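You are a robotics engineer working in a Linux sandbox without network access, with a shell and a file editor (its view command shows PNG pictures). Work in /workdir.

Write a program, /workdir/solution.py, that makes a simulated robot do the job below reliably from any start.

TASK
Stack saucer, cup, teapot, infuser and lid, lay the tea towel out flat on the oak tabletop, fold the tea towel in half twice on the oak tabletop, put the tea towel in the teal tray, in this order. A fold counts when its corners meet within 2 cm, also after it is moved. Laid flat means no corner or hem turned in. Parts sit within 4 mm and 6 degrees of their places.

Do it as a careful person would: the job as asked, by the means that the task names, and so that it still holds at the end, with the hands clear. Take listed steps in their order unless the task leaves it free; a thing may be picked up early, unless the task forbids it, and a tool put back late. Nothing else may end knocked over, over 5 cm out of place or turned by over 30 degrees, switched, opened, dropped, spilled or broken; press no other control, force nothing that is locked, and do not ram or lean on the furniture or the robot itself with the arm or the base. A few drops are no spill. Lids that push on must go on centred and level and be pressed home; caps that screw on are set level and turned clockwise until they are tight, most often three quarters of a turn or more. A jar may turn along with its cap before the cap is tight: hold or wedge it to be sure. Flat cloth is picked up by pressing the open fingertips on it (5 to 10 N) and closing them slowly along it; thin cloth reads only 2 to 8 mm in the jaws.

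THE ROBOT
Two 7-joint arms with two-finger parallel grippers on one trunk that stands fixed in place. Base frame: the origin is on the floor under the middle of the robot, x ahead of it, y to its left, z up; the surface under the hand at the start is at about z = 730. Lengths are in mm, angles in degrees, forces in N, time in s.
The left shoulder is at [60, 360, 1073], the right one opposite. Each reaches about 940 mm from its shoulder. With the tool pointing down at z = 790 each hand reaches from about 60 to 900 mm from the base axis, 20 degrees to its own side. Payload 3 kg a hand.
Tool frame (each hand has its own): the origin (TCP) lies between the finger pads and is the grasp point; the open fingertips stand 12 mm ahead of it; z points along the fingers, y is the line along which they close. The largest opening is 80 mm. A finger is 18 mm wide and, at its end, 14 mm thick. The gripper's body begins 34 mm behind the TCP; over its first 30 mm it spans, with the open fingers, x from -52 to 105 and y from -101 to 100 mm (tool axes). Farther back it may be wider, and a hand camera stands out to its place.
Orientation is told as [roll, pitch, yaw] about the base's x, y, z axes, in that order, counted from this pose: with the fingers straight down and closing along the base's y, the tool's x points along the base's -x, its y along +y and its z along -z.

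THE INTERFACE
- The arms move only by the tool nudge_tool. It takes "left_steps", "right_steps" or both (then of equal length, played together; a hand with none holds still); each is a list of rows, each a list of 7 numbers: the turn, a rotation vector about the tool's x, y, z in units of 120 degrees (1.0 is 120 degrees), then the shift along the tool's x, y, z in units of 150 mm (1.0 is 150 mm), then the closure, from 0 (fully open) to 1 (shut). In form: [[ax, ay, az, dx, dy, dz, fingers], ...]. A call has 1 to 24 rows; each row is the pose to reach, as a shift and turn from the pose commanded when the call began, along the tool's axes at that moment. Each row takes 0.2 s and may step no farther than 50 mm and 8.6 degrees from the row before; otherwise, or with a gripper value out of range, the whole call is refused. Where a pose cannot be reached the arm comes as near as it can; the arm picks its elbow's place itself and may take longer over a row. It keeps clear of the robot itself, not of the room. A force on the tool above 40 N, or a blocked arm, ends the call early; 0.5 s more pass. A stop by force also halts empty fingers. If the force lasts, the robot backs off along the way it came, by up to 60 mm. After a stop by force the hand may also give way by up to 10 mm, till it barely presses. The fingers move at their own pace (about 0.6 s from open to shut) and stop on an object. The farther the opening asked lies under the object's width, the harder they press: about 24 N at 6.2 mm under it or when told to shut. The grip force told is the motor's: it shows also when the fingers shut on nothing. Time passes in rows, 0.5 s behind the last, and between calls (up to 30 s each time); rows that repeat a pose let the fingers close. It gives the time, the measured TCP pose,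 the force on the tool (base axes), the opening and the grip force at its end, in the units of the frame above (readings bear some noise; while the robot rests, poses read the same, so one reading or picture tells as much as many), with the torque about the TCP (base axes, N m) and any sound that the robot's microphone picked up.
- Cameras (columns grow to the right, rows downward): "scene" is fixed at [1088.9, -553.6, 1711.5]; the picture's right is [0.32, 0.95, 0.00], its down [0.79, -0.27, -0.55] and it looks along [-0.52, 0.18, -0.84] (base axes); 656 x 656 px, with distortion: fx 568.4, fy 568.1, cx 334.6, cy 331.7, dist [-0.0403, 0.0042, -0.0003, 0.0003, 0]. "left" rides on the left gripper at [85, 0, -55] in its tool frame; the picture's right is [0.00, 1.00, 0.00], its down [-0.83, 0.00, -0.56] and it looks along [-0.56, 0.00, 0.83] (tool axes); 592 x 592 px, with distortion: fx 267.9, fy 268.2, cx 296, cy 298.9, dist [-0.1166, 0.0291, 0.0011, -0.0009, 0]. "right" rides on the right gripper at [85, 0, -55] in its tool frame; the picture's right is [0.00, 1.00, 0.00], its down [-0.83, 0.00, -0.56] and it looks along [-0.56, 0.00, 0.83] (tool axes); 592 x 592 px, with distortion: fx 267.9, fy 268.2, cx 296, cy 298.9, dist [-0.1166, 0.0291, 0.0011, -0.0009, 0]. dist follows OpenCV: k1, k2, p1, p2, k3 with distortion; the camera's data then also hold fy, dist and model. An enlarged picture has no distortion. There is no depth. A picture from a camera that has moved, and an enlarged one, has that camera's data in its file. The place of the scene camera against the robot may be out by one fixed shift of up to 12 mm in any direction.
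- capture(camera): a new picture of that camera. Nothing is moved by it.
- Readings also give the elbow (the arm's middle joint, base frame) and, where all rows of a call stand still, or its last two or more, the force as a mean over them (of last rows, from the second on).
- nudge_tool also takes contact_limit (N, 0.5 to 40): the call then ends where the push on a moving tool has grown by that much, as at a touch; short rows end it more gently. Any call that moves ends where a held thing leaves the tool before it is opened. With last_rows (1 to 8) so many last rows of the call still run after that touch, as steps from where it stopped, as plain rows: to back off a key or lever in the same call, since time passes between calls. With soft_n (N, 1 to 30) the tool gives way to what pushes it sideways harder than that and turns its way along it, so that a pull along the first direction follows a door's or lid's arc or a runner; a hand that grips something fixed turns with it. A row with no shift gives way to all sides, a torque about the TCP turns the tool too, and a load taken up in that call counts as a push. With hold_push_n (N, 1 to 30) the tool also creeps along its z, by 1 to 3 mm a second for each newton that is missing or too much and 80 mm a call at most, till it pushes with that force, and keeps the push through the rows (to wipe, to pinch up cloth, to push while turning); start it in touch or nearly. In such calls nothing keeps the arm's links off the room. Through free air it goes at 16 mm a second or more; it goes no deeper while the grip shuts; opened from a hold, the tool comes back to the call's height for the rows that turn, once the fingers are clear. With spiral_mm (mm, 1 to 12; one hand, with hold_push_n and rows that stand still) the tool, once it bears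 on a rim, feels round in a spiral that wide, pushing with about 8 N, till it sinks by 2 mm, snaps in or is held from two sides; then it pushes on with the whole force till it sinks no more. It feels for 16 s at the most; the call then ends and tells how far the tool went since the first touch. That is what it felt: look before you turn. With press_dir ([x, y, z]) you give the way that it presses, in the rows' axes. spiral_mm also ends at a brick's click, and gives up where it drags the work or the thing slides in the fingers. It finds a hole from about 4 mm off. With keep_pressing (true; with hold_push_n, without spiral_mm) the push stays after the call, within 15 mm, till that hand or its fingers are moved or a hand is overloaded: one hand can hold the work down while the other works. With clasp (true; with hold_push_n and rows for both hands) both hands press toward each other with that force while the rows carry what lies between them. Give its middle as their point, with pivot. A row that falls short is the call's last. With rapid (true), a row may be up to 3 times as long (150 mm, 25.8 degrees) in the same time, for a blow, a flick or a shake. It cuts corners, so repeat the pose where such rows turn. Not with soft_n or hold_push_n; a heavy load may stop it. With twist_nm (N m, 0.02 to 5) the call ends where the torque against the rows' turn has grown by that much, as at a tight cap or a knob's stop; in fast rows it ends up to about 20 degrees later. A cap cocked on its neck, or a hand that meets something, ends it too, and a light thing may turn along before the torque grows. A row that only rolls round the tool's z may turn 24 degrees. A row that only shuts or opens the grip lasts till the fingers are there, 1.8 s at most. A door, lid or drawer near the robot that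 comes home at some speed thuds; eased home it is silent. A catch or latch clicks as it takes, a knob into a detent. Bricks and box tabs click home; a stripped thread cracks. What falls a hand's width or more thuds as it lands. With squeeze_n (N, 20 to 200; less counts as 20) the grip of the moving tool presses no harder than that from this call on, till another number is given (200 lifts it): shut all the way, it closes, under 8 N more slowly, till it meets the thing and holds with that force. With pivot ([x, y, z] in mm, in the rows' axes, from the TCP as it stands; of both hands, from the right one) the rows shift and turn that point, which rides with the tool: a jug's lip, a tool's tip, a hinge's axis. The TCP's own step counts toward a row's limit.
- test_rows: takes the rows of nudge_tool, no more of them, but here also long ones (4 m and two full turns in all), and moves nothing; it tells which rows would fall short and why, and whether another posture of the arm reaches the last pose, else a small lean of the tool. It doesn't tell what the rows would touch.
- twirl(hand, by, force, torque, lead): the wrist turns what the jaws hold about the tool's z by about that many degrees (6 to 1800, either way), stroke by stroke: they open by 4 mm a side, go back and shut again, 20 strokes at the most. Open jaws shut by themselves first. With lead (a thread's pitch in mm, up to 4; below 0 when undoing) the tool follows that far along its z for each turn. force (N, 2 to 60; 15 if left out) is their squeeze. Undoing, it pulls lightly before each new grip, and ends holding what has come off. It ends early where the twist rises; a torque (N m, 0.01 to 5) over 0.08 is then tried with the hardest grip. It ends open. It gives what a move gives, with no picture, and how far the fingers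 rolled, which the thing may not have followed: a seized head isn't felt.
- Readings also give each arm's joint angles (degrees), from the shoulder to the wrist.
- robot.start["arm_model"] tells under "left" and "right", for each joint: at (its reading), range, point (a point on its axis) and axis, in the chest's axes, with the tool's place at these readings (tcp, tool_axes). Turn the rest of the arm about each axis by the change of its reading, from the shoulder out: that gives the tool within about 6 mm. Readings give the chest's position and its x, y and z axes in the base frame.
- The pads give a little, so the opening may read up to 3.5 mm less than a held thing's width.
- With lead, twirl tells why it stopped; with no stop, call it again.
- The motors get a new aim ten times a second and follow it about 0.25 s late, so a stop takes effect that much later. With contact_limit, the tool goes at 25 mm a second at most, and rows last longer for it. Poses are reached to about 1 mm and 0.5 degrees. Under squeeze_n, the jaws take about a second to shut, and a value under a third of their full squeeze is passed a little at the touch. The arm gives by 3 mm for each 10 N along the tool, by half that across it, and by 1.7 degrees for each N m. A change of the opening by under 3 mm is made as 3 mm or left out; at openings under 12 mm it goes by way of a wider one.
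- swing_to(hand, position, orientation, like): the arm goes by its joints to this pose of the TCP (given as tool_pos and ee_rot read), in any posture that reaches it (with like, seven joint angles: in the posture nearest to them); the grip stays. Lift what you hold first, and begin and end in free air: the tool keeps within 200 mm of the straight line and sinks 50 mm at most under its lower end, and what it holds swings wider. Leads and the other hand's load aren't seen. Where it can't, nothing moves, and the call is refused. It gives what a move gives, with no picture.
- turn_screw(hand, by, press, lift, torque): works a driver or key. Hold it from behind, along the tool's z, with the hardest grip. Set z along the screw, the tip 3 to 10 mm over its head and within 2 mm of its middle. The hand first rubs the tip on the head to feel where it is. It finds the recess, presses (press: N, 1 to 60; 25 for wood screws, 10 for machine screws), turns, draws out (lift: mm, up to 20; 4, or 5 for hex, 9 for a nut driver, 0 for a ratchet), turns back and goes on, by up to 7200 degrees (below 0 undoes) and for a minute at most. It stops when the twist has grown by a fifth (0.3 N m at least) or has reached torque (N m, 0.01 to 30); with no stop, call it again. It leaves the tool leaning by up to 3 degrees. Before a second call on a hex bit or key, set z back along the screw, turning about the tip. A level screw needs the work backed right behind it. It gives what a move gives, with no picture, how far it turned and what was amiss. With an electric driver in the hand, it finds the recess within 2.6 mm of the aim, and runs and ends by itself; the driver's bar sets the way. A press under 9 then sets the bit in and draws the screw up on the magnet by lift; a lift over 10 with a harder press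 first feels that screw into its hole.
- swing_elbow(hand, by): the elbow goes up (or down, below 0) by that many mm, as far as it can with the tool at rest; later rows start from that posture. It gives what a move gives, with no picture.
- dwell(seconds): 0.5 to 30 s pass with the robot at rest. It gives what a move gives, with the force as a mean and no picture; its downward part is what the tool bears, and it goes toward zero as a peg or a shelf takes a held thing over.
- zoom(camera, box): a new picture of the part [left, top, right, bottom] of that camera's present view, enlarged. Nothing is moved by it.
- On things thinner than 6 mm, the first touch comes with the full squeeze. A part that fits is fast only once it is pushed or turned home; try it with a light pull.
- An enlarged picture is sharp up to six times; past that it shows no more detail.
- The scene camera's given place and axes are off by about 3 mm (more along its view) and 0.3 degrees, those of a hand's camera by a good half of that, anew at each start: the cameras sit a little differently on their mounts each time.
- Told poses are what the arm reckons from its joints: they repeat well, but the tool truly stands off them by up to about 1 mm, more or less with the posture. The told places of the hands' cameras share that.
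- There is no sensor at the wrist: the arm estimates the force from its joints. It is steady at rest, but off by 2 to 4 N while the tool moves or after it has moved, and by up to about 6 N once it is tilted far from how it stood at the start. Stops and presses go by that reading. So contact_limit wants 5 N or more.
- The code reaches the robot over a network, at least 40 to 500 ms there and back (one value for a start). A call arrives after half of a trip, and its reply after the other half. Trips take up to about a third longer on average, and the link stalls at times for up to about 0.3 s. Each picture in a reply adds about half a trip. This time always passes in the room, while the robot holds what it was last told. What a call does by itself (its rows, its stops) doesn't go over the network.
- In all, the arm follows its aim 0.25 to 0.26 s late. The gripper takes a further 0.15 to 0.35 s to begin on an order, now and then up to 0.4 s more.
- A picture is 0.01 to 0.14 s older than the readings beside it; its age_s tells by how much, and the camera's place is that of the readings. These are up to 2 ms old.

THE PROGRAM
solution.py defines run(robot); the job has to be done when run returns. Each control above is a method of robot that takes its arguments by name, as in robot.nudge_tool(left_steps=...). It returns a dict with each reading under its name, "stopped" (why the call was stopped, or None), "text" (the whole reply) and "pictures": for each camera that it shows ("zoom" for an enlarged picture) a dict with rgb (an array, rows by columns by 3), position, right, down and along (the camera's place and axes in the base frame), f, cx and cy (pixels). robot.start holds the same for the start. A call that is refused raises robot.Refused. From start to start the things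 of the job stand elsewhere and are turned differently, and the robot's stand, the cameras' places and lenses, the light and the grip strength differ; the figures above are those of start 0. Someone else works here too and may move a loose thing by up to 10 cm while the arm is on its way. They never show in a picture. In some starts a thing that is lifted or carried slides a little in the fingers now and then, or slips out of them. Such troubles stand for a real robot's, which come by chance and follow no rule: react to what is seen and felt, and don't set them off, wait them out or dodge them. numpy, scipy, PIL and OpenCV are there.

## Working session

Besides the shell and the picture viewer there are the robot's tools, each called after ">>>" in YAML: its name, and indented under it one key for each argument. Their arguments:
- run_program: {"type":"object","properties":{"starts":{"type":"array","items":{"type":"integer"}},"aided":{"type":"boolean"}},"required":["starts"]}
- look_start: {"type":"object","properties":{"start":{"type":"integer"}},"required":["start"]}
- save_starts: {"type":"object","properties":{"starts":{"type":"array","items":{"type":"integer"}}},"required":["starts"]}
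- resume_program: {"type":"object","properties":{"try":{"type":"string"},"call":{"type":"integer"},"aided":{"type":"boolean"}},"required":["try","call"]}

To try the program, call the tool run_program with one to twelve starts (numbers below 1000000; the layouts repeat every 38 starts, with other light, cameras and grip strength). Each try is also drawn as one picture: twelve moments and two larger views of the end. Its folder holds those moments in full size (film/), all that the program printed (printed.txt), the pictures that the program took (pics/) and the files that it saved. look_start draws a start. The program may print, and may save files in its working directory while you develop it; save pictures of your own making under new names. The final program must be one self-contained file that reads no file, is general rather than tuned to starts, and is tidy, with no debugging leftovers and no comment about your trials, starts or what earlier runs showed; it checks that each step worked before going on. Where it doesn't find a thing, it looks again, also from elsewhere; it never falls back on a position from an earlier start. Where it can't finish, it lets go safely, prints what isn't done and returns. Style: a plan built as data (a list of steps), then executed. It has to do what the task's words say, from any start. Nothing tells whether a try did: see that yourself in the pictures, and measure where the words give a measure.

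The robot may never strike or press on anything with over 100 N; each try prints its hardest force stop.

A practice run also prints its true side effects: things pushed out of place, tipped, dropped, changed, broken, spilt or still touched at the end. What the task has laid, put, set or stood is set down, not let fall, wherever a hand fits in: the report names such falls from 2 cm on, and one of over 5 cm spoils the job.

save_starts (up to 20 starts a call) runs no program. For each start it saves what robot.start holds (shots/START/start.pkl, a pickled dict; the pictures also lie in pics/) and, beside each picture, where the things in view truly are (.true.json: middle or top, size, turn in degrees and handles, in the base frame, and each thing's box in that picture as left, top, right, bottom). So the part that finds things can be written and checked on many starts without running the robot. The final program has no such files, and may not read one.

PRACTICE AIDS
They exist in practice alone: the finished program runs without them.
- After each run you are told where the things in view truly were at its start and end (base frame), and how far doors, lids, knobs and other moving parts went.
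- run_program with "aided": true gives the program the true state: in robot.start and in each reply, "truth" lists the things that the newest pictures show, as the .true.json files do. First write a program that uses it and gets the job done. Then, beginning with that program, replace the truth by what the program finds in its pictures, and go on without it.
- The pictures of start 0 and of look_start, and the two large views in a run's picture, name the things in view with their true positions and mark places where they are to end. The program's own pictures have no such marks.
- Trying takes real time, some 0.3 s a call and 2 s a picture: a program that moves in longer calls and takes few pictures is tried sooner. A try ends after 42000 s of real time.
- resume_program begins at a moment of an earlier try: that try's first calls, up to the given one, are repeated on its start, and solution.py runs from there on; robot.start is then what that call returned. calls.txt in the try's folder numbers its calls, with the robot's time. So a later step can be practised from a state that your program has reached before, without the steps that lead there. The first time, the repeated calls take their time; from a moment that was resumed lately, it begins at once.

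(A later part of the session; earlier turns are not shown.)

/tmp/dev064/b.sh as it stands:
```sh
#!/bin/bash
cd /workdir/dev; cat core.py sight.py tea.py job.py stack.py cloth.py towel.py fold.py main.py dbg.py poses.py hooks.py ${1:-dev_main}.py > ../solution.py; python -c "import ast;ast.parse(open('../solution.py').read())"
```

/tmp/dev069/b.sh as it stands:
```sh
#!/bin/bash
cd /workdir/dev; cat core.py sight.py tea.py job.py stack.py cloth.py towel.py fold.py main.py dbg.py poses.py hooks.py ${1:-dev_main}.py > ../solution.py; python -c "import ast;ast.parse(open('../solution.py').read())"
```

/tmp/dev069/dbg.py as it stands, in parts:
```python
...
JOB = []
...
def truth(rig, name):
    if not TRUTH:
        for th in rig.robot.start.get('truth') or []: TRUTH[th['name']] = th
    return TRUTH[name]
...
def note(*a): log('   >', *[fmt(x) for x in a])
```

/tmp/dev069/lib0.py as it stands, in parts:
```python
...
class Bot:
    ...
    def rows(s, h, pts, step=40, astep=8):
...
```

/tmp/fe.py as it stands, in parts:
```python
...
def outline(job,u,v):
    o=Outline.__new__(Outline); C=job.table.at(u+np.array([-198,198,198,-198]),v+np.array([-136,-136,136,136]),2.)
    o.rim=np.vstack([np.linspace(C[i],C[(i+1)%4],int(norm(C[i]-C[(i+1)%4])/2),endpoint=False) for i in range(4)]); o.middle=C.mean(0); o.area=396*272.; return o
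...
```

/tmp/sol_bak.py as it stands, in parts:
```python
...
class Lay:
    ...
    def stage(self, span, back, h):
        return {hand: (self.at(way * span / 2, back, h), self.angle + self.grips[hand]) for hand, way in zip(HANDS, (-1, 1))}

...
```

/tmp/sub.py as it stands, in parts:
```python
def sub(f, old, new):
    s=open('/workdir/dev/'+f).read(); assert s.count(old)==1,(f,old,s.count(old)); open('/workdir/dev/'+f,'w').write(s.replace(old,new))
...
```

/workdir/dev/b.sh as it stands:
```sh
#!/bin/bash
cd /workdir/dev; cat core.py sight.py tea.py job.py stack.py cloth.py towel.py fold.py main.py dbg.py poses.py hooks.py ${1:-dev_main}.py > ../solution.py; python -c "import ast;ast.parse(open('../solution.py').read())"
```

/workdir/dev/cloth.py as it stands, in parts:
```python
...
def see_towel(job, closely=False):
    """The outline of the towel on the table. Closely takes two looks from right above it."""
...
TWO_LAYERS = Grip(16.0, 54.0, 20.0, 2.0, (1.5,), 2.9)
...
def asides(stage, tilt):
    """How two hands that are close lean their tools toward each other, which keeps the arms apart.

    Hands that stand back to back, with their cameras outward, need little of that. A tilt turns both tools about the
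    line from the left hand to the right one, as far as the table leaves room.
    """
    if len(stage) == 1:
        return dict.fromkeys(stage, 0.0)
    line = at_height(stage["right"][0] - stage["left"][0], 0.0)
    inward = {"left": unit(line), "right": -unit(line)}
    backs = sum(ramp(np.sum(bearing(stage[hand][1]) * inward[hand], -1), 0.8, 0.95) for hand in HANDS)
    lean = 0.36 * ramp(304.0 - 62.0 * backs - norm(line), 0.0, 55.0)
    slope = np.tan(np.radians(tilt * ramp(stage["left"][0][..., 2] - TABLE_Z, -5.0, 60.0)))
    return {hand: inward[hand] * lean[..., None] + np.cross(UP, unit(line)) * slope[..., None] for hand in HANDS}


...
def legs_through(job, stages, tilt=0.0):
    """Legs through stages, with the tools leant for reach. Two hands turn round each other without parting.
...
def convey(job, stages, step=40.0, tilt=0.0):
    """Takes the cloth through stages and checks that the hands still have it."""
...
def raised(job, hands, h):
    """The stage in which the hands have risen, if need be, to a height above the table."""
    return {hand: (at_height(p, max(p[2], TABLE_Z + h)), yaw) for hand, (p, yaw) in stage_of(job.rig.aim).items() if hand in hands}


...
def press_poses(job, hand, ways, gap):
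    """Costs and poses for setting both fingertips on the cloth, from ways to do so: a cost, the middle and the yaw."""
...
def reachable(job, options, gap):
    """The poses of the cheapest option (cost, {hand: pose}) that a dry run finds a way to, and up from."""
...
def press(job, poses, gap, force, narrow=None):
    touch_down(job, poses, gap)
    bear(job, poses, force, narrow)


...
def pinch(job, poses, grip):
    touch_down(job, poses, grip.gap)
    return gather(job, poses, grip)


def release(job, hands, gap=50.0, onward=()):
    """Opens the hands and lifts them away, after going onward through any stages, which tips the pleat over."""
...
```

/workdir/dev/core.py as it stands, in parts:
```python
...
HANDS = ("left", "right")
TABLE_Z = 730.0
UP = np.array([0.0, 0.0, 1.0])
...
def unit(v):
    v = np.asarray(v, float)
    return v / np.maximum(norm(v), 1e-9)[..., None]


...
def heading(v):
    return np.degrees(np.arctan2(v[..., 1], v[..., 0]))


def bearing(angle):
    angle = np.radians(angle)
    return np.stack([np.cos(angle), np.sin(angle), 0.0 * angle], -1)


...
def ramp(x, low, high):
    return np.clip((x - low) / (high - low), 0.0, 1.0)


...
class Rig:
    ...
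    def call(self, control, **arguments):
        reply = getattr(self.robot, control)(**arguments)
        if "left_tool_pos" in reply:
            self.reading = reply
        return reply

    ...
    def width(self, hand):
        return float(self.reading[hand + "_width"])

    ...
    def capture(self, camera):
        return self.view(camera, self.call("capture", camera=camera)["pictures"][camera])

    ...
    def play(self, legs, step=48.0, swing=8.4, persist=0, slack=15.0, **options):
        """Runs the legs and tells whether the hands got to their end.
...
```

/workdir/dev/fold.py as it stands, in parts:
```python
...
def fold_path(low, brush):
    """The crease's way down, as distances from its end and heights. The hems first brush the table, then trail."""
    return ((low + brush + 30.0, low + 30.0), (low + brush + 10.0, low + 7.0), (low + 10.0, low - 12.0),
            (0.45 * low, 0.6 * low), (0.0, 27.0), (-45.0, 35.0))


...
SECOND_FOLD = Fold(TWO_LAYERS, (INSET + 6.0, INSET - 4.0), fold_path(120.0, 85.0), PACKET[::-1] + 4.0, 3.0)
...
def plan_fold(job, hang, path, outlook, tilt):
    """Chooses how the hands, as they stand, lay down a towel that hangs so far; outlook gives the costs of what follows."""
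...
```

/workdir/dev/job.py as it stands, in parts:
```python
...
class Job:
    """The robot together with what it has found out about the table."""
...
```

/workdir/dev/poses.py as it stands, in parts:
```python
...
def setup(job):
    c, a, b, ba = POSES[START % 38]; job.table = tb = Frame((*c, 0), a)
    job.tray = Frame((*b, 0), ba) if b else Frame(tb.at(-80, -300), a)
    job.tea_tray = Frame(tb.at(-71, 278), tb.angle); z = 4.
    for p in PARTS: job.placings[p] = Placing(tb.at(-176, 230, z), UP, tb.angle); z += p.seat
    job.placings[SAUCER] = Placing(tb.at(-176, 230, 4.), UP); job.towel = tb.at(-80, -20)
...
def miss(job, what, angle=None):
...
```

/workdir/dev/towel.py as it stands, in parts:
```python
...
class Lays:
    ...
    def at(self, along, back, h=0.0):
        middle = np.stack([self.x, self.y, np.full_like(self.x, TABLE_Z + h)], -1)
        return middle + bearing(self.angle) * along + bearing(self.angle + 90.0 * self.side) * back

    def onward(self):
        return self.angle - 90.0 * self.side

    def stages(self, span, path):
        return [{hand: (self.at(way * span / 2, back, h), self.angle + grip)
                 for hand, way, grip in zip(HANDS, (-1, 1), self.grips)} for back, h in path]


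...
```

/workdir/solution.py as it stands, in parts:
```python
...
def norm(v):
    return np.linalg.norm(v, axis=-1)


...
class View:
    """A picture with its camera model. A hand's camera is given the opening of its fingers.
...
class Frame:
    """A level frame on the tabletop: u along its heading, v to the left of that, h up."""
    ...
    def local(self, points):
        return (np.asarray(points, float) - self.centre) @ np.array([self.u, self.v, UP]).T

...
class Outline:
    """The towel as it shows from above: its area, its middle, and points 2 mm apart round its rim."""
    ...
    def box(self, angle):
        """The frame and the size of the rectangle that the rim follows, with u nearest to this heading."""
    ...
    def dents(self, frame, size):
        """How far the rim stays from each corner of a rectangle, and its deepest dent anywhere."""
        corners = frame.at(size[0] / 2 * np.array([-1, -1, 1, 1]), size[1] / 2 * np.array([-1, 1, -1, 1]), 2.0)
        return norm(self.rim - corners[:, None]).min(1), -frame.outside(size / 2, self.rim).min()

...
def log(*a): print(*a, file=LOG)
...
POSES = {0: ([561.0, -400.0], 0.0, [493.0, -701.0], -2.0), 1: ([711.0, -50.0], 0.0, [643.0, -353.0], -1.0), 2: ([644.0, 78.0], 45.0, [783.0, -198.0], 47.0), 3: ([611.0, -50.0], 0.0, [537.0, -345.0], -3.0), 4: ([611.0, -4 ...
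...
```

```bash
cd /workdir; cat dev/ld.py; cat > /tmp/pk.py <<'E'
# features of all packets (fold 2 / tray checks)
import re,sys,glob,pickle,numpy as np,cv2
G={'__name__':'s'}; exec(compile(open('/workdir/solution.py').read(),'s','exec'),G); globals().update(G)
def load(d,n):
    P=pickle.load(open('%s/shots/%03d.pkl'%(d,n),'rb')); pic=dict(P['pic'],rgb=cv2.imread('%s/shots/%03d.png'%(d,n))[...,::-1])
    v=View(pic,80.0); 
    if P['cast'] is not None: v.tones-=P['cast']
    return v,P['truth']
out=[]
for d in sorted(sum((glob.glob('/workdir/runs/%s_start*'%r) for r in sys.argv[1:]),[])):
    st=int(d.split('start')[1]); c,a=POSES[st%38][:2]; tb=Frame((*c,0),a); caps=[]; step=''; w=None
    for l in open(d+'/log.txt'):
        m=re.match(r'#(\d+) capture (left|right)',l)
        if m: caps.append(int(m[1]))
        if '> STEP' in l: step=l
        if '> MISS pinched' in l or '> MISS hem' in l: w=re.search(r' w (\[.*?\])',l)[1]
        m=re.match(r'   > fold (\[.*?\]) (\[.*?\]) (\S+) (\[.*?\])',l)
        if m and min(eval(m[4]))<175 and max(eval(m[4]))<240:
            vs,Ts=zip(*[load(d,n) for n in caps[-2:]]); o=Outline(vs,tb); C=np.array(Ts[-1]['tea towel']['own_corners'],float)
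            out.append(dict(run=d[-12:],n=caps[-1],o=o.rim,area=o.area,C=C,ang=float(m[3])+a,tray='teal' in step,w=w))
pickle.dump(out,open('/tmp/pk.pkl','wb')); print(len(out))
E
python /tmp/pk.py 064 069 072 073 074 075; cat > /tmp/pk2.py <<'E'
import pickle,numpy as np,cv2
G={'__name__':'s'}; exec(compile(open('/workdir/solution.py').read(),'s','exec'),G); globals().update(G)
R=pickle.load(open('/tmp/pk.pkl','rb')); rows=[]
for r in R:
    o=Outline.__new__(Outline); o.rim=r['o']; f,size=o.box(r['ang']); cs,dp=o.dents(f,size); C=r['C']
    sp=norm(C[:,None]-C).max(); L=f.local(o.rim)[:,:2]
    prot=np.abs(L).max(0)-size/2
    hull=cv2.convexHull(L.astype(np.float32)); notch=max(cv2.pointPolygonTest(hull,tuple(map(float,p)),True) for p in L)
    mr=np.ptp(L,axis=0)
    rows.append((sp,r['run'],r['n'],'T' if r['tray'] else ' ',size.round().astype(int),int(cs.max()),int(dp),prot.round().astype(int),round(notch,1),mr.round().astype(int),r['w']))
for x in sorted(rows,key=lambda x:x[0]): print('%3d'%x[0],*x[1:])
E
python /tmp/pk2.py
```

```text
import sys, pickle, glob, json, os
_src=''.join(open('/workdir/dev/%s.py'%m).read() for m in ('core','sight','tea','job','stack','cloth','towel') if os.path.exists('/workdir/dev/%s.py'%m))
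def note(*a): pass
exec(compile(_src,'lib','exec'))
def load(f):
    d=pickle.load(open(f,'rb')); pic=dict(d['pic'], rgb=cv2.imread(f[:-3]+'png')[...,::-1].copy())
    v=View(pic, d['reading'].get(d['camera']+'_width'))
    if d.get('cast') is not None: v.tones-=d['cast']
    return v, d
def shot(run, n): return load(glob.glob('/workdir/runs/%s/shots/%03d.pkl'%(run,n))[0])
def sample(view, P):
    v,seen=view.sample(view.rgb,P); return (v*np.where(seen,1,0.4)[...,None]).astype(np.uint8)
def start(n):
    s=pickle.load(open('/workdir/shots/%d/start.pkl'%n,'rb')); T={}
    for c in ('scene','left','right'):
        d=json.load(open('/workdir/shots/%d/pics/000_%s.true.json'%(n,c)))
        for t in (d if isinstance(d,list) else d['things']): T[t['name']]=t
    return s,T
def save(im,name='a'): cv2.imwrite('/workdir/view/%s.png'%name,np.ascontiguousarray(im)[...,::-1])
def tile(ims,cols):
    ims=list(ims); ims+=[np.zeros_like(ims[0])]*(-len(ims)%cols)
    return np.vstack([np.hstack(ims[i:i+cols]) for i in range(0,len(ims),cols)])
def r1(v): return np.round(np.asarray(v, float), 1).tolist()
def overlay(v,part,pl,size=300):
    c=v.project(pl.at(part.height*0.6)); half=v.focal[0]/norm(pl.at(part.height*0.6)-v.origin)*(part.radius*1.25+12); k=size/2/half
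    im=cv2.warpAffine(v.rgb,np.array([[k,0,size/2-k*c[0]],[0,k,size/2-k*c[1]]]),(size,size),flags=cv2.INTER_CUBIC)
    S=spokes(pl.axis,48)
    for r,h,w,wt,lo,hi in part.rims:
        P=pl.at(h)+S*r; s=v.origin-P; e=np.degrees(np.arctan2(s@pl.axis,(s*S).sum(-1)))
        for p in (v.project(P)[(e>lo)&(e<hi)]-c)*k+size/2: cv2.circle(im,(int(p[0]*8),int(p[1]*8)),6,(255,0,0),-1,cv2.LINE_AA,3)
    return im
NAMES=dict(saucer='blue-rimmed saucer',cup='wide teacup',teapot='little teapot',infuser='tea infuser',lid='teapot lid')
def true_placing(T,part):
    t=T[NAMES[part.name]]; c=np.array(t['centre'],float)
    if part is CUP: c-=14*bearing(t['yaw'])
    return Placing(c-UP*part.height/2,UP,t['yaw'])
66
 10 072_start640 746 T [145 201] 3 2 [4 3] 6.3 [150 206] [3.8, 3.4]
 12 072_start608 452 T [143 202] 7 4 [2 2] 2.5 [146 206] [3.7, 3.2]
 12 072_start609 583   [144 198] 6 4 [2 3] 2.3 [147 203] [3.4, 4.1]
 13 072_start608 719 T [143 202] 4 2 [3 1] 3.3 [147 204] [3.2, 3.7]
 13 072_start609 291   [144 203] 5 3 [2 2] 2.9 [146 206] [4.1, 4.6]
 13 072_start608 410   [144 202] 7 5 [2 3] 2.8 [146 206] [3.7, 3.2]
 14 064_start539 378   [143 202] 4 2 [1 2] 2.1 [145 206] None
 14 072_start611 322 T [145 201] 4 2 [4 2] 5.4 [150 204] [6.5, 6.7]
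 14 073_start620 29   [143 199] 6 4 [2 4] 5.1 [146 205] [3.8, 6.5]
 14 072_start609 329 T [143 203] 4 2 [3 2] 3.1 [147 206] [4.1, 4.6]
 15 072_start609 619 T [149 199] 7 5 [2 1] 4.3 [152 202] [3.4, 4.1]
 15 072_start609 638 T [151 199] 7 5 [2 2] 2.6 [155 203] [3.4, 4.1]
 15 072_start611 283   [145 203] 6 4 [1 1] 2.4 [147 204] [6.5, 6.7]
 15 072_start615 317 T [143 202] 3 4 [3 2] 7.4 [147 205] [3.4, 3.4]
 15 072_start608 679   [142 200] 4 3 [2 2] 2.0 [145 204] [3.2, 3.7]
 15 072_start634 295   [146 201] 6 4 [1 2] 2.2 [148 204] [3.4, 3.3]
 16 072_start640 702   [145 203] 7 4 [3 1] 4.4 [149 205] [3.8, 3.4]
 16 075_start620 29   [145 196] 9 6 [2 3] 2.1 [149 201] [2.2, 3.5]
 17 074_start620 30   [148 200] 8 5 [2 1] 2.4 [152 203] [2.2, 7.0]
 17 069_start577 553   [142 202] 6 4 [2 1] 1.8 [145 204] [4.6, 5.3]
 17 069_start579 276   [141 200] 5 3 [2 3] 2.8 [144 204] [3.8, 3.4]
 17 072_start640 374 T [149 201] 6 4 [4 3] 5.3 [155 206] [4.5, 3.4]
 17 069_start577 758   [142 201] 8 5 [1 3] 2.0 [144 205] [3.8, 4.6]
 18 072_start640 352 T [148 202] 7 4 [4 3] 4.4 [155 206] [4.5, 3.4]
 18 069_start571 340   [145 205] 8 5 [2 2] 2.6 [147 208] [6.2, 3.0]
 18 072_start640 315   [147 203] 9 6 [3 1] 2.2 [151 205] [4.5, 3.4]
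 18 072_start634 931   [144 200] 6 4 [2 1] 1.9 [147 203] [5.0, 4.3]
 18 072_start640 966   [148 205] 10 7 [1 1] 2.4 [150 207] [5.2, 4.3]
 19 064_start533 424   [141 200] 6 4 [2 2] 2.6 [144 203] None
 19 072_start620 521   [148 204] 12 8 [3 3] 2.4 [153 208] [3.8, 3.0]
 20 069_start573 390   [144 206] 7 5 [1 1] 2.4 [145 208] [4.6, 4.1]
 20 072_start611 510   [149 204] 10 6 [2 1] 2.4 [152 206] [3.8, 3.1]
 20 069_start596 862   [144 198] 4 3 [1 4] 4.0 [145 205] [3.5, 3.1]
 20 064_start534 438   [143 200] 5 3 [1 2] 2.7 [145 204] None
 20 072_start611 545 T [150 203] 10 7 [1 1] 2.4 [153 205] [3.8, 3.1]
 21 072_start640 1019 T [149 204] 8 6 [2 2] 2.7 [151 207] [5.2, 4.3]
 21 072_start640 1001 T [149 204] 9 6 [2 2] 2.9 [151 207] [5.2, 4.3]
 21 064_start547 275   [143 204] 8 6 [3 3] 3.4 [148 209] None
 21 069_start582 678   [143 203] 4 2 [2 3] 2.5 [146 207] [3.9, 4.3]
 22 069_start573 676   [145 204] 6 4 [1 1] 1.5 [148 206] [3.0, 3.5]
 22 072_start610 750   [146 202] 9 6 [4 4] 3.2 [154 208] [3.8, 3.1]
 22 064_start564 323   [143 200] 6 4 [3 2] 2.7 [147 203] None
 22 072_start610 789 T [147 202] 9 6 [5 4] 3.3 [155 207] [3.8, 3.1]
 23 069_start579 864   [145 201] 15 12 [2 6] 6.0 [149 213] [6.1, 3.8]
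 23 072_start610 807 T [148 202] 9 7 [5 4] 3.2 [155 207] [3.8, 3.1]
 23 072_start615 276   [143 202] 5 4 [1 3] 5.4 [145 206] [3.4, 3.4]
 24 072_start610 825 T [149 201] 9 7 [3 4] 2.9 [155 206] [3.8, 3.1]
 28 069_start577 322   [146 200] 7 4 [3 1] 2.3 [150 202] [3.4, 4.6]
 29 069_start596 550   [143 204] 8 6 [3 2] 3.1 [147 207] [5.5, 3.1]
 29 064_start542 254   [145 202] 8 5 [3 3] 3.0 [150 208] None
 29 072_start617 386 T [146 205] 10 7 [3 4] 5.6 [150 210] [3.4, 3.8]
 30 072_start617 344   [146 204] 8 5 [2 2] 1.7 [148 207] [3.4, 3.8]
 30 072_start617 404 T [146 205] 11 8 [1 4] 3.3 [149 210] [3.4, 3.8]
 31 072_start623 902   [145 207] 11 8 [2 3] 4.5 [148 212] [3.3, 4.4]
 33 072_start623 938 T [146 204] 9 6 [2 5] 6.0 [149 212] [3.3, 4.4]
 33 072_start623 957 T [147 203] 9 6 [2 5] 5.8 [150 212] [3.3, 4.4]
 33 072_start623 977 T [147 204] 9 7 [3 4] 5.5 [150 212] [3.3, 4.4]
 41 072_start617 583   [145 206] 9 6 [5 5] 5.1 [152 212] [3.6, 3.1]
 42 072_start617 913 T [148 204] 12 9 [6 5] 11.0 [156 210] [3.4, 3.1]
 42 072_start617 618 T [147 204] 12 8 [5 5] 8.9 [154 210] [3.6, 3.1]
 43 072_start617 894 T [149 203] 11 8 [5 5] 7.9 [156 209] [3.4, 3.1]
 43 072_start617 858   [146 206] 7 5 [4 4] 5.0 [153 210] [3.4, 3.1]
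 54 072_start634 510   [157 201] 20 17 [4 5] 8.7 [162 207] [7.8, 3.6]
114 072_start615 660   [155 204] 30 32 [32  6] 31.3 [191 216] [3.8, 12.0]
124 064_start533 280   [175 200] 37 35 [24  7] 23.4 [200 209] None
229 064_start558 230   [240 161] 36 51 [31 24] 70.6 [278 207] None
```

```bash
cd /workdir; cat > /tmp/pk3.py <<'E'
import pickle,numpy as np,cv2,re
G={'__name__':'s'}; exec(compile(open('/workdir/solution.py').read(),'s','exec'),G); globals().update(G)
R=pickle.load(open('/tmp/pk.pkl','rb')); rows=[]
for r in R:
    if r['tray']: continue
    o=Outline.__new__(Outline); o.rim=r['o']; f,size=o.box(r['ang']); C=r['C']
    sp=norm(C[:,None]-C).max(); L=f.local(C); L=L[np.argsort(L[:,2])]; s=np.sign(L[:,1].mean())
    ins=np.c_[L[:,0]+size[0]/2, size[1]/2-L[:,1]*s]
    if sp<60: rows.append((sp,r['run'],r['n'],'u',' '.join('%3d'%x for x in ins[:,0].round()),' v',' '.join('%3d'%x for x in ins[:,1].round()),' z',' '.join('%2d'%x for x in L[:,2].round()),r['w'],size.round().astype(int)))
for x in sorted(rows,key=lambda x:x[0]): print('%3d'%x[0],*x[1:])
E
python /tmp/pk3.py; python - <<'E'
import pickle
print(pickle.load(open('/workdir/runs/072_start608/shots/452.pkl','rb'))['truth']['tea towel'])
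E
```

```text
 12 072_start609 583 u   4  14   2   4  v  11   9   8   4  z  1  1  2  3 [3.4, 4.1] [144 198]
 13 072_start609 291 u  12   5   1   4  v   5  10  12   3  z  1  2  3  6 [4.1, 4.6] [144 203]
 13 072_start608 410 u  16   3   3   8  v   4   8   6   5  z  1  2  3  4 [3.7, 3.2] [144 202]
 14 064_start539 378 u   1   8  13   1  v   7   6   3   0  z  1  1  1  7 None [143 202]
 14 073_start620 29 u  13   7   3  15  v   5  10   5  -1  z  1  1  2  5 [3.8, 6.5] [143 199]
 15 072_start611 283 u  15   4   0   5  v   6   9   8   6  z  1  1  3  5 [6.5, 6.7] [145 203]
 15 072_start608 679 u  17   7   6   3  v   0   3   3  -1  z  1  1  2  6 [3.2, 3.7] [142 200]
 15 072_start634 295 u  16   5   0  15  v   2   4   3   0  z  1  2  3  6 [3.4, 3.3] [146 201]
 16 072_start640 702 u  19   4   9  11  v   4   8   9   2  z  1  1  1  7 [3.8, 3.4] [145 203]
 16 075_start620 29 u  15   7   4  21  v  -1   1   1  -2  z  1  1  3  5 [2.2, 3.5] [145 196]
 17 074_start620 30 u  21   7   4  15  v   4  13   7   1  z  1  1  2  4 [2.2, 7.0] [148 200]
 17 069_start577 553 u  19   8   3   5  v   2  10   9   5  z  1  1  2  3 [4.6, 5.3] [142 202]
 17 069_start579 276 u  18   6   3   3  v  -1   5   8   0  z  1  2  2  4 [3.8, 3.4] [141 200]
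 17 069_start577 758 u  20  14  12   5  v  -1   4   3   4  z  1  2  4 10 [3.8, 4.6] [142 201]
 18 069_start571 340 u  22  13   6  10  v  -1   5   6   6  z  1  3  5  6 [6.2, 3.0] [145 205]
 18 072_start640 315 u   7  21   5  13  v  11   3  11   3  z  1  1  2  3 [4.5, 3.4] [147 203]
 18 072_start634 931 u   3  19   1  12  v   6   4   3   8  z  1  1  2 16 [5.0, 4.3] [144 200]
 18 072_start640 966 u  13   6   4  18  v   8   7  14   2  z  2  4  5  5 [5.2, 4.3] [148 205]
 19 064_start533 424 u  23   4   5  16  v   2   4   7   5  z  1  1  1  2 None [141 200]
 19 072_start620 521 u   2  17   3  16  v  13  10  11   0  z  1  1  2  2 [3.8, 3.0] [148 204]
 20 069_start573 390 u  20   4  15   4  v  -1  10   7   6  z  1  3  4  5 [4.6, 4.1] [144 206]
 20 072_start611 510 u  18   0   9   3  v   6  13   4  14  z  1  3  4  5 [3.8, 3.1] [149 204]
 20 069_start596 862 u  25   6  22   5  v   2   6   6   1  z  1  2  2  3 [3.5, 3.1] [144 198]
 20 064_start534 438 u  22  10   3   4  v  -4   3   2   0  z  1  2  4  6 None [143 200]
 21 064_start547 275 u  -5  12   4   9  v  16   8   4   0  z  1  1  4  4 None [143 204]
 21 069_start582 678 u  24   8   5   3  v   2  10  12   5  z  1  5  6  8 [3.9, 4.3] [143 203]
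 22 069_start573 676 u  25   8   4   7  v  -1   4   6   3  z  1  1  1  9 [3.0, 3.5] [145 204]
 22 072_start610 750 u  15  -5  12   9  v   2   8  -5   5  z  1  1  7  8 [3.8, 3.1] [146 202]
 22 064_start564 323 u  25   7   2  11  v   2   6   5   0  z  1  2  3  6 None [143 200]
 23 069_start579 864 u  17   4   0   3  v  -1  -7  14  10  z  1  1  3  5 [6.1, 3.8] [145 201]
 23 072_start615 276 u   3  13  26   5  v   4   6   9   1  z  1  1  3  5 [3.4, 3.4] [143 202]
 28 069_start577 322 u   7  28   1  12  v  11  -1   4   0  z  1  3  3 16 [3.4, 4.6] [146 200]
 29 069_start596 550 u  20  32   8   4  v   8   0   9   9  z  1  1  4  5 [5.5, 3.1] [143 204]
 29 064_start542 254 u  31   5   4  18  v  -1   9   9  25  z  1  2  3  4 None [145 202]
 30 072_start617 344 u   2  28   2   8  v  14  25   9   4  z  1  1  3 10 [3.4, 3.8] [146 204]
 31 072_start623 902 u  26   1   1   3  v  -2  10  16  12  z  1  1  3  8 [3.3, 4.4] [145 207]
 41 072_start617 583 u   1  36  -1   5  v  14  -3  15   8  z  1  1  2  9 [3.6, 3.1] [145 206]
 43 072_start617 858 u  -1  37  -3   6  v  15  -3  16   5  z  1  1  2 10 [3.4, 3.1] [146 206]
 54 072_start634 510 u  -2  -2  22  41  v  32  19  -3  -2  z  1  1  1  1 [7.8, 3.6] [157 201]
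{'name': 'tea towel', 'centre': [495.0, -689.0, 738.0], 'corners': [[397.0, -750.0, 753.0], [590.0, -768.0, 746.0], [603.0, -631.0, 741.0], [406.0, -615.0, 737.0]], 'top_z': 759.0, 'own_corners': [[406.0, -615.0, 737.0], [407.0, -616.0, 735.0], [402.0, -625.0, 735.0], [410.0, -617.0, 739.0]], 'lies_open': 0.26}
```

```bash
cd /workdir; cat /tmp/off.py | cut -c1-220; python /tmp/off.py 064 069 072 2>&1 | tail -50 | cut -c1-170
```

```text
import sys, pickle, numpy as np
G={'__name__':'sol'}; exec(compile(open('/workdir/solution.py').read(),'solution.py','exec'),G); globals().update({k:v for k,v in G.items() if not k.startswith('__')})
class R:
    class Refused(Exception): pass
    start=pickle.load(open('/workdir/shots/4/start.pkl','rb'))
def mk(n):
    G['START']=n; job=Job(R()); G['setup'](job); G['JOB'][:]=[job]
    for h in HANDS:
        a=50. if h=='left' else -50.; job.rig.aim[h]=(at_height(SHOULDER[h]+bearing(a)*350,1090.),tool_axes(a))
    return job
```

```bash
cd /workdir; cat /tmp/f1.py | cut -c1-240; grep -h -E "MISS (pinched|down|fold)|> tilt" runs/072_start608/log.txt | cut -c1-150 | head -12;  grep -h -E "MISS (pinched|down|fold)|> tilt" runs/064_start533/log.txt | cut -c1-150 | tail -6; grep -h -E "MISS (pinched|down|fold)|> tilt" runs/069_start577/log.txt | cut -c1-150 | tail -8
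```

```text
import sys,re,glob,json,numpy as np
R=[]
for f in sorted(glob.glob('/workdir/runs/%s_start*/log.txt'%sys.argv[1])):
    on=False
    for l in open(f):
        if l.startswith('#'): n=int(l[1:].split()[0])
        if 'STEP' in l: on=bool(re.search(r'in half \d',l)); D=None
        if not on: continue
        if '> tilt' in l: tilt=float(l.split()[2])
        if '> fold ' in l: size=re.findall(r'\[[^\]]*\]',l)[2]
        m=re.search(r'MISS (pinched|down|fold) (\[\[.*?\]\])',l)
        if m:
            C=np.array(json.loads(m[2]))
            if m[1]=='pinched': P=C; continue
            top=[0,1] if C[[0,1],2].sum()>C[[3,2],2].sum() else [3,2]; bot=[3,2] if top==[0,1] else [0,1]
            d=(C[top]-C[bot])[:,:2]; d=d[np.argsort(C[top,1])]
            if m[1]=='down': D=d
            else: print(f.split('start')[1][:3],n,'t%d'%tilt,'down',D.T.tolist(),'end',d.T.tolist(),'z',C[top,2].tolist(),size); R.append(d[:,0])
R=np.array(R); R=R[np.abs(R).max(1)<25]; print('top-bottom along onward: mean',R.mean().round(1),'sd',R.std().round(1))
   > MISS pinched [[181,137,1],[178,-140,1],[-182,-137,1],[-178,140,1]] f1 [359,360] max 454 top 18 w [3.2, 3.1] t 628.0
   > MISS down [[-1,137,1],[1,-140,1],[-2,-137,2],[2,139,2]] f1 [4,4] max 279 top 30 w [3.4, 3.1] t 636.5
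   > tilt 35.00 (36.48 35.00)
   > MISS fold [[-1,137,1],[1,-140,1],[-3,-137,2],[2,139,2]] f1 [4,5] max 279 top 14 w [] t 658.9
   > MISS pinched [[-120,0,1],[122,-2,1],[119,-5,2],[-122,6,2]] f1 [6,4] max 244 top 22 w [3.7, 3.2] t 706.9
   > MISS down [[-5,1,3],[-4,1,1],[9,-2,1],[0,0,4]] f1 [5,14] max 14 top 32 w [3.7, 2.7] t 714.5
   > tilt 35.00 (35.28 34.65)
   > MISS fold [[-4,0,3],[-5,2,2],[8,-1,1],[1,0,4]] f1 [5,14] max 13 top 22 w [] t 731.3
   > MISS fold [[-3,0,7],[-2,1,5],[7,-4,5],[-1,4,9]] f1 [5,10] max 12 top 29 w [] t 790.3
   > MISS pinched [[-180,145,1],[-176,-132,1],[176,-142,1],[180,130,9]] f1 [361,353] max 457 top 22 w [3.4, 3.6] t 1007.3
   > MISS down [[-3,141,2],[-3,-135,1],[3,-139,1],[3,134,1]] f1 [9,7] max 280 top 30 w [3.4, 3.6] t 1015.9
   > tilt 35.00 (36.48 35.00)
   > MISS down [[3,48,1],[9,51,1],[49,-45,1],[-60,-53,1]] f1 [119,104] max 124 top 46 w [4.0, 2.2] t 427.1
   > MISS fold [[3,49,1],[9,51,1],[49,-45,1],[-60,-54,1]] f1 [120,104] max 124 top 44 w [] t 447.7
   > MISS down [[-4,-137,2],[-1,139,2],[5,137,1],[1,-139,1]] f1 [6,7] max 279 top 29 w [3.1, 3.4] t 621.5
   > MISS fold [[-4,-136,2],[-1,140,2],[5,136,1],[1,-139,1]] f1 [6,7] max 279 top 14 w [] t 637.5
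   > MISS down [[14,-3,1],[-11,0,1],[-8,4,1],[6,0,2]] f1 [9,5] max 25 top 34 w [3.7, 4.0] t 669.3
   > MISS fold [[11,-2,1],[-8,-1,1],[-7,2,1],[4,1,2]] f1 [8,3] max 19 top 21 w [] t 690.4
   > MISS down [[10,-5,1],[-5,-1,3],[-6,3,2],[0,3,1]] f1 [13,4] max 17 top 31 w [4.6, 5.7] t 1040.2
   > MISS fold [[10,-4,1],[-4,-2,3],[-6,2,2],[-1,3,1]] f1 [14,5] max 17 top 20 w [] t 1057.7
   > MISS pinched [[-181,-133,8],[-178,143,3],[179,132,1],[180,-142,1]] f1 [361,357] max 457 top 19 w [3.0, 3.4] t 1355.1
   > MISS down [[-2,-135,9],[-1,141,5],[3,134,2],[1,-140,1]] f1 [10,9] max 281 top 28 w [3.0, 3.4] t 1363.6
   > MISS fold [[-2,-135,9],[-1,140,5],[3,134,2],[1,-140,1]] f1 [10,8] max 280 top 16 w [] t 1383.2
   > MISS pinched [[-117,-1,9],[121,3,4],[118,-1,2],[-122,-2,1]] f1 [9,5] max 243 top 23 w [3.8, 4.6] t 1419.3
   > MISS down [[-7,-2,10],[7,3,1],[1,-2,2],[-1,1,4]] f1 [9,8] max 17 top 32 w [3.8, 4.6] t 1430.1
   > MISS fold [[-8,-1,10],[7,3,1],[2,-2,2],[-1,0,4]] f1 [9,7] max 17 top 22 w [] t 1446.3
```

```bash
cd /workdir; cat > /tmp/f2.py <<'E'
import sys,re,glob,json,numpy as np
R=[]
for f in sorted(sum((glob.glob('/workdir/runs/%s_start*/log.txt'%r) for r in sys.argv[1:]),[])):
    inner=None
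    for l in open(f):
        if l.startswith('#'): n=int(l[1:].split()[0])
        if '> tilt' in l: tilt=l.split('tilt')[1].strip()
        m=re.search(r'MISS (pinched|fold) (\[\[.*?\]\]).* w (\[.*?\])',l)
        if not m: continue
        C=np.array(json.loads(m[2]))
        if m[1]=='pinched':
            P=C; w=m[3]
            if abs(C[:,0]).max()>160: inner=C[:,0]>0; P=None
            continue
        if P is None or inner is None or abs(C).max()>45: P=None; continue
        bot=P[:,0]>0; idx=[np.flatnonzero((bot==b)&(inner==i)) for b,i in ((1,0),(1,1),(0,1),(0,0))]
        if all(len(i)==1 for i in idx):
            idx=[i[0] for i in idx]; u=C[idx,0]; pu=np.abs(P[idx,0]); sp=np.linalg.norm(C[:,None]-C,axis=-1).max()
            print(f.split('runs/')[1][:12],n,'OB,IB,IT,OT u',u-u[2],'v',C[idx,1]-C[idx[2],1],'pinched |u|',pu,'sp %d'%sp,w,tilt); R.append(u-u[2])
        P=None
R=np.array(R); print(R.mean(0).round(1),R.std(0).round(1),np.median(R,0))
E
python /tmp/f2.py 069 072
```

```text
Traceback (most recent call last):
  File "/tmp/f2.py", line 19, in <module>
    print(f.split('runs/')[1][:12],n,'OB,IB,IT,OT u',u-u[2],'v',C[idx,1]-C[idx[2],1],'pinched |u|',pu,'sp %d'%sp,w,tilt); R.append(u-u[2])
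                                                                                                                   ^^^^
NameError: name 'tilt' is not defined
```

```bash
cd /workdir; sed -i 's/    inner=None$/    inner=None; tilt=""/' /tmp/f2.py; python /tmp/f2.py 069 072
```

```text
069_start571 341 OB,IB,IT,OT u [17  7  0  4] v [7 1 0 0] pinched |u| [121 119 121 120] sp 18 [6.2, 3.0] 
069_start573 391 OB,IB,IT,OT u [16 11  0  1] v [-11  -4   0  -5] pinched |u| [121 120 122 119] sp 19 [4.6, 4.1] 
069_start573 677 OB,IB,IT,OT u [21  4  0  3] v [-7 -2  0 -3] pinched |u| [116 121 118 119] sp 22 [3.0, 3.5] 
069_start577 323 OB,IB,IT,OT u [28  6  0 11] v [ 4 -8  0  3] pinched |u| [119 117 119 117] sp 28 [3.4, 4.6] 
069_start577 554 OB,IB,IT,OT u [16  5  0  2] v [-6  1  0 -4] pinched |u| [123 121 124 120] sp 17 [4.6, 5.3] 
069_start577 759 OB,IB,IT,OT u [ 8  3  0 -7] v [ 3 -2  0 -1] pinched |u| [121 118 122 117] sp 17 [3.8, 4.6] 
069_start579 277 OB,IB,IT,OT u [16  3  0  0] v [-9 -3  0 -8] pinched |u| [120 119 122 117] sp 18 [3.8, 3.4] 
069_start579 865 OB,IB,IT,OT u [17  4  0  3] v [-15 -21   0  -4] pinched |u| [119 120 120 119] sp 22 [6.1, 3.8] 
069_start582 679 OB,IB,IT,OT u [19  3  0 -2] v [-9 -1  0 -6] pinched |u| [118 121 118 121] sp 22 [3.9, 4.3] 
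069_start596 551 OB,IB,IT,OT u [24 12  0 -4] v [-7  0  0  0] pinched |u| [113 117 112 119] sp 29 [5.5, 3.1] 
069_start596 863 OB,IB,IT,OT u [18 16  0 -2] v [-4  0  0 -5] pinched |u| [114 112 112 113] sp 20 [3.5, 3.1] 
072_start608 411 OB,IB,IT,OT u [12 -1  0  5] v [-1  2  0  0] pinched |u| [119 122 120 122] sp 13 [3.7, 3.2] 35.00 (35.28 34.65)
072_start608 680 OB,IB,IT,OT u [11  1  0 -4] v [-3  0  0 -4] pinched |u| [115 120 115 119] sp 15 [3.2, 3.7] 35.00 (35.20 34.69)
072_start609 292 OB,IB,IT,OT u [12  4  0  3] v [-6 -1  0 -8] pinched |u| [118 120 118 120] sp 13 [4.1, 4.6] 35.00 (34.74 34.74)
072_start609 584 OB,IB,IT,OT u [13  2  0  2] v [ 1  3  0 -4] pinched |u| [117 120 120 118] sp 13 [3.4, 4.1] 35.00 (34.71 34.71)
072_start610 751 OB,IB,IT,OT u [  6 -14   0   4] v [ -3   1   0 -10] pinched |u| [113 125 118 120] sp 21 [3.8, 3.1] 35.00 (34.74 34.74)
072_start611 284 OB,IB,IT,OT u [15  4  0  5] v [-2  1  0 -2] pinched |u| [118 121 121 118] sp 15 [6.5, 6.7] 35.00 (34.76 34.76)
072_start611 511 OB,IB,IT,OT u [16 -3  0  7] v [ -8  -1   0 -11] pinched |u| [115 123 119 120] sp 20 [3.8, 3.1] 35.00 (34.81 34.81)
072_start615 277 OB,IB,IT,OT u [10 23  0  2] v [ 2  5  0 -3] pinched |u| [116 116 116 117] sp 23 [3.4, 3.4] 35.00 (34.78 34.78)
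072_start617 345 OB,IB,IT,OT u [22 -1  0  7] v [20  5  0 -5] pinched |u| [112 122 116 117] sp 30 [3.4, 3.8] 35.00 (34.75 32.41)
072_start617 584 OB,IB,IT,OT u [39  3  0  7] v [-15   0   0  -6] pinched |u| [104 122 112 113] sp 41 [3.6, 3.1] 35.00 (34.73 32.40)
072_start617 859 OB,IB,IT,OT u [41  2  0 10] v [-16  -1   0 -10] pinched |u| [104 126 114 116] sp 44 [3.4, 3.1] 35.00 (34.73 32.40)
072_start620 522 OB,IB,IT,OT u [14 -1  0 15] v [  1   1   0 -10] pinched |u| [112 123 116 119] sp 19 [3.8, 3.0] 35.00 (34.72 34.72)
072_start623 903 OB,IB,IT,OT u [26  0  0  2] v [-17  -6   0  -4] pinched |u| [104 123 113 114] sp 31 [3.3, 4.4] 35.00 (34.69 34.69)
072_start634 296 OB,IB,IT,OT u [16  5  0 15] v [ 0  2  0 -2] pinched |u| [121 119 124 116] sp 16 [3.4, 3.3] 35.00 (34.79 34.79)
072_start634 511 OB,IB,IT,OT u [39  1  0 20] v [-27  12   0 -25] pinched |u| [ 88 122 111  98] sp 54 [7.8, 3.6] 35.00 (34.68 34.68)
072_start634 932 OB,IB,IT,OT u [18  2  0 11] v [0 3 0 5] pinched |u| [116 120 121 115] sp 18 [5.0, 4.3] 35.00 (34.70 34.70)
072_start640 316 OB,IB,IT,OT u [17  2  0  9] v [-8  0  0 -8] pinched |u| [120 119 120 118] sp 18 [4.5, 3.4] 35.00 (34.71 34.71)
072_start640 703 OB,IB,IT,OT u [15  5  0  7] v [-4  2  0 -6] pinched |u| [121 116 122 116] sp 15 [3.8, 3.4] 35.00 (34.74 34.74)
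072_start640 967 OB,IB,IT,OT u [ 7 -2  0 12] v [-1 -7  0  5] pinched |u| [110 111 112 108] sp 18 [5.2, 4.3] 35.00 (34.70 34.70)
[18.3  3.5  0.   4.9] [8.7 6.2 0.  6. ] [16.  3.  0.  4.]
```

```bash
cd /workdir; cat > /tmp/ed.py <<'E'
exec(open('/tmp/sub.py').read())
sub('cloth.py','''    slope = np.tan(np.radians(tilt * ramp(stage["left"][0][..., 2] - TABLE_Z, -5.0, 60.0)))
''','''    most = 14.0 + np.degrees(np.arcsin(np.clip((stage["left"][0][..., 2] - TABLE_Z - 16.0) / 107.0, 0.0, 1.0)))
    slope = np.tan(np.radians(np.clip(tilt, -most, most)))
''')
sub('cloth.py','''    return {hand: inward[hand] * lean[..., None] + np.cross(UP, unit(line)) * slope[..., None] for hand in HANDS}''',
'''    return {hand: inward[hand] * (lean * np.hypot(slope, 1.0))[..., None] + np.cross(UP, unit(line)) * slope[..., None] for hand in HANDS}''')
E
python /tmp/ed.py; cat > dev/e43.py <<'E'

RUN = int(re.search(r'(\d+)_start', os.getcwd()).group(1))
def run(robot):
    try:
        job = Job(robot); JOB.append(job); setup(job); rig = job.rig
        rig.gap = dict(left=54.0, right=54.0)
        poses = {h: (rig.aim[h][0] - UP * 60.0, rig.aim[h][1]) for h in HANDS}
        C0 = np.array(truth(rig, 'tea towel')['own_corners'], float); C = C0.mean(0)
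        hem, cre = sorted(HANDS, key=lambda h: norm(poses[h][0] - C))
        job.crease = heading(poses[cre][0] - poses[hem][0])
        h = 70.0
        miss(job, 'before')
        pinch(job, {cre: poses[cre]}, TWO_LAYERS)
        p = rig.aim[cre][0]; toward = -bearing(job.crease)
        rig.play([{cre: (p + UP * h + toward * (180.0 - np.sqrt(180.0 ** 2 - h ** 2)),)}], step=20.0, persist=2)
        pinch(job, {hem: poses[hem]}, replace(TWO_LAYERS, push=9.0)); miss(job, 'hem')
        rig.play([{cre: (p + UP * 20.0,), hem: (rig.aim[hem][0] + UP * 20.0,)}], step=20.0, persist=2)
        line0 = heading(poses['right'][0] - poses['left'][0])
        pull = 3.0
        A = fold_path(120.0, 85.0)
        B = ((170.0, 150.0), (160.0, 127.0), (140.0, 112.0), (60.0, 72.0), (0.0, 27.0), (-45.0, 35.0))
        for tilt, path, step in ((35.0, A, 28.0), (0.0, A, 28.0), (60.0, A, 28.0), (-35.0, A, 28.0), (75.0, A, 28.0), (50.0, A, 48.0), (50.0, B, 28.0), (35.0, A, 28.0)):
            try: lay, tilt = plan_fold(job, SECOND_FOLD.size[0], path, partial(boarding_cost, job), tilt)
            except Stuck: note('NOWAY', tilt); continue
            line = rig.aim["right"][0] - rig.aim["left"][0]
            lift = {hand: (p + unit(line) * side * pull / 2, yaw) for side, (hand, (p, yaw)) in zip((-1, 1), raised(job, HANDS, 155.0).items())}
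            *stages, tipping = lay.stages(norm(line) + pull, path); pull = 0.0
            convey(job, [lift] + stages[:1], 28.0, tilt * lay.side)
            def report(what):
                C = np.array(truth(rig, 'tea towel')['own_corners'], float); L = Frame(C.mean(0), lay.onward()).local(C)
                bot = (C0 - C0.mean(0)) @ bearing(line0 - 90.0 * lay.side) > 0; outer = np.array([C0[i, 2] > C0[3 - i, 2] for i in range(4)])
                idx = [np.flatnonzero((bot == b) & (outer == o))[0] for b, o in ((1, 1), (1, 0), (0, 0), (0, 1))]
                log('   > RES', what, tilt, int(lay.side), step, path is A, 'u', (L[idx, 0] - L[idx[2], 0]).round(), 'v', (L[idx, 1] - L[idx[2], 1]).round(), 'z', (L[idx, 2] - L[idx[2], 2]).round(), 'sp', int(norm(C[:, None] - C).max()), [rig.width(h) for h in HANDS])
            rig.call('dwell', seconds=1.0); rig.capture('scene'); report('hang')
            rig.play(legs_through(job, [stages[0]] + stages[1:], tilt * lay.side)[1:], step=step, persist=4, slack=28.0)
            rig.capture('scene'); report('down')
        release(job, HANDS, 24.0, [tipping]); rig.capture('scene'); report('released')
        job.crease = float(lay.onward()); job.towel = lay.at(0.0, 55.0)
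        job.outline = see_towel(job, closely=True); frame, size = job.outline.box(job.crease)
        for v in (-60.0, 0.0, 60.0):
            grip = frame.at(size[0] / 2 - 10.0, v)
            poses = reachable(job, [x for hand in HANDS for x in press_poses(job, hand, [(0.0, grip, frame.angle)], 40.0)], 40.0)
            press(job, poses, 40.0, 9.0); release(job, list(poses), 40.0); rig.capture('scene'); report('pressed'); miss(job, 'pressed')
    except Exception:
        import traceback; log(traceback.format_exc())
E
bash dev/b.sh e43; grep -h "MISS before" runs/07[345]*/log.txt
```

```text
   > MISS before [[-3,-138,5],[-1,135,1],[3,139,1],[2,-137,1]] f1 [7,6] max 277 top 13 w [] t 491.5
   > MISS before [[-3,-138,5],[-1,135,1],[3,139,1],[2,-137,1]] f1 [7,6] max 277 top 13 w [] t 491.5
   > MISS before [[-3,-138,5],[-1,135,1],[3,139,1],[2,-137,1]] f1 [7,6] max 277 top 13 w [] t 491.5
```

```bash
cd /workdir; sed -i 's/outer = np.array(\[C0\[i, 2\] > C0\[3 - i, 2\] for i in range(4)\])/outer = (np.arange(4) < 2) == (C0[:2, 2].sum() > C0[2:, 2].sum())/' dev/e43.py; bash dev/b.sh e43; grep -c "np.arange(4) < 2" solution.py
```

```text
1
```

>>> resume_program:
  try: "072_start620"
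  call: 296
  aided: true

```text
start 620: the program ran to its end; ended at 644 s after 101 calls; force stops 0; side effects: none; picture: runs/076_start620/film.png
truly, at the start (base frame, mm): blue-rimmed saucer middle [392.0, 152.0, 741.0], turned -45.0 degrees; wide teacup middle [488.0, 248.0, 759.0], turned 135.0 degrees; little teapot middle [496.0, 364.0, 770.0], turned -45.0 degrees; tea infuser middle [355.0, 288.0, 758.0], turned -45.0 degrees; teapot lid middle [293.0, 227.0, 748.0], turned -45.0 degrees; tea towel middle [610.0, 62.0, 748.0], its own corners [[541.0, 33.0, 731.0], [546.0, -38.0, 731.0], [641.0, -14.0, 759.0], [624.0, 179.0, 752.0]], 24% lying open; oak tabletop top [680.0, 114.0, 730.0], turned -45.0 degrees; basket top [817.0, -166.0, 734.0], turned -47.0 degrees; wooden tea tray middle [433.0, 260.0, 737.0], turned -45.0 degrees; teal tray middle [817.0, -166.0, 747.0], turned -47.0 degrees; coffee mill drawer middle [811.0, 589.0, 944.0], slid to -0.0 (shut 0.0, open 70.0); coffee mill middle [792.0, 608.0, 982.0], turned 45.0 degrees
truly, at the end (base frame, mm): blue-rimmed saucer middle [392.0, 152.0, 741.0], turned -45.0 degrees; wide teacup middle [383.0, 141.0, 764.0], turned -135.0 degrees; little teapot middle [392.0, 150.0, 817.0], turned 47.0 degrees; tea infuser middle [390.0, 151.0, 837.0], turned -46.0 degrees; teapot lid middle [390.0, 151.0, 869.0], turned -93.0 degrees; tea towel middle [660.0, 9.0, 734.0], its own corners [[692.0, -96.0, 731.0], [699.0, -97.0, 731.0], [672.0, -107.0, 732.0], [669.0, -102.0, 731.0]], 28% lying open; oak tabletop top [680.0, 114.0, 730.0], turned -45.0 degrees; basket top [817.0, -166.0, 734.0], turned -47.0 degrees; wooden tea tray middle [433.0, 260.0, 737.0], turned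 -45.0 degrees; teal tray middle [817.0, -166.0, 747.0], turned -47.0 degrees; cover board middle [974.0, 72.0, 607.0], turned -45.0 degrees
truly, parts that move: coffee mill drawer slides from 0 (shut) to 70 (open) mm: -0 at the start, -0 to -0 on the way, -0 at the end; pepper mill crank turns from 0 (shut) to 360 (open) degrees: 0 at the start, 0 to 0 on the way, 0 at the end
```

```bash
cd /workdir; grep -E "RES|NOWAY|MISS hem|Trace|Error" runs/076_start620/log.txt | cut -c1-170
```

```text
   > MISS hem [[3,-115,6],[-6,109,2],[-1,121,1],[5,-115,1]] f1 [5,12] max 235 top 86 w [2.2, 4.5] t 517.3
   > RES hang 35.0 -1 28.0 True u [16.  5.  0.  1.] v [-1.  4.  0. -2.] z [ 5.  2.  0. 34.] sp 34 [2.2, 4.0]
   > RES down 35.0 -1 28.0 True u [13.  5.  0. 28.] v [ 5.  9.  0. -6.] z [-1. -1.  0. -1.] sp 28 [2.2, 4.0]
   > RES hang 0.0 -1 28.0 True u [11.  4.  0. -6.] v [ 1.  3.  0. -8.] z [ 8.  2.  0. 28.] sp 30 [2.2, 4.0]
   > RES down 0.0 -1 28.0 True u [21.  6.  0. 25.] v [-1.  6.  0. -6.] z [-1. -1.  0.  0.] sp 25 [2.2, 4.0]
   > RES hang 60.0 1 28.0 True u [ -5.   3.   0. -26.] v [11.  6.  0.  4.] z [19. -5.  0.  9.] sp 32 [2.2, 4.0]
   > RES down 60.0 1 28.0 True u [31. -1.  0.  9.] v [16.  5.  0.  6.] z [-1. -2.  0.  4.] sp 34 [2.2, 4.0]
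   > RES hang -35.0 1 28.0 True u [14.  5.  0. -3.] v [-3.  2.  0. 13.] z [25. -4.  0.  9.] sp 31 [2.0, 3.8]
   > RES down -35.0 1 28.0 True u [41.  6.  0.  5.] v [7. 6. 0. 9.] z [0. 0. 0. 4.] sp 41 [2.2, 3.8]
   > NOWAY 75.00
   > RES hang 50.0 -1 48.0 True u [21.  8.  0. -4.] v [-5.  1.  0. -7.] z [10.  2.  0. 36.] sp 36 [2.0, 3.5]
   > RES down 50.0 -1 48.0 True u [19.  4.  0. 29.] v [ 1.  6.  0. -6.] z [-1. -1.  0. -1.] sp 29 [2.0, 3.5]
   > RES hang 50.0 -1 28.0 False u [25. 16.  0. -5.] v [ -6.  -1.   0. -11.] z [10.  2.  0. 38.] sp 42 [2.2, 3.5]
   > RES down 50.0 -1 28.0 False u [19.  6.  0. 36.] v [  1.   9.   0. -12.] z [-1. -1.  0. -1.] sp 38 [2.2, 3.5]
   > RES hang 35.0 -1 28.0 True u [31. 11.  0. 11.] v [ -4.   3.   0. -11.] z [10. -1.  0. 34.] sp 37 [2.0, 3.5]
   > RES down 35.0 -1 28.0 True u [23.  2.  0. 29.] v [ -5.   6.   0. -12.] z [-1. -1.  0. -1.] sp 32 [2.0, 3.5]
   > RES released 35.0 -1 28.0 True u [23.  1.  0. 28.] v [ -4.   7.   0. -12.] z [-1. -1.  0. -1.] sp 32 [24.0, 24.5]
   > RES pressed 35.0 -1 28.0 True u [23.  1.  0. 27.] v [ -5.   7.   0. -13.] z [-1. -1.  0. -1.] sp 32 [40.0, 80.0]
   > RES pressed 35.0 -1 28.0 True u [23.  1.  0. 27.] v [ -4.   7.   0. -13.] z [-1. -1.  0. -1.] sp 32 [40.0, 80.0]
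   > RES pressed 35.0 -1 28.0 True u [22.  1.  0. 26.] v [ -6.   6.   0. -12.] z [-1. -1.  0. -1.] sp 30 [40.0, 80.0]
```

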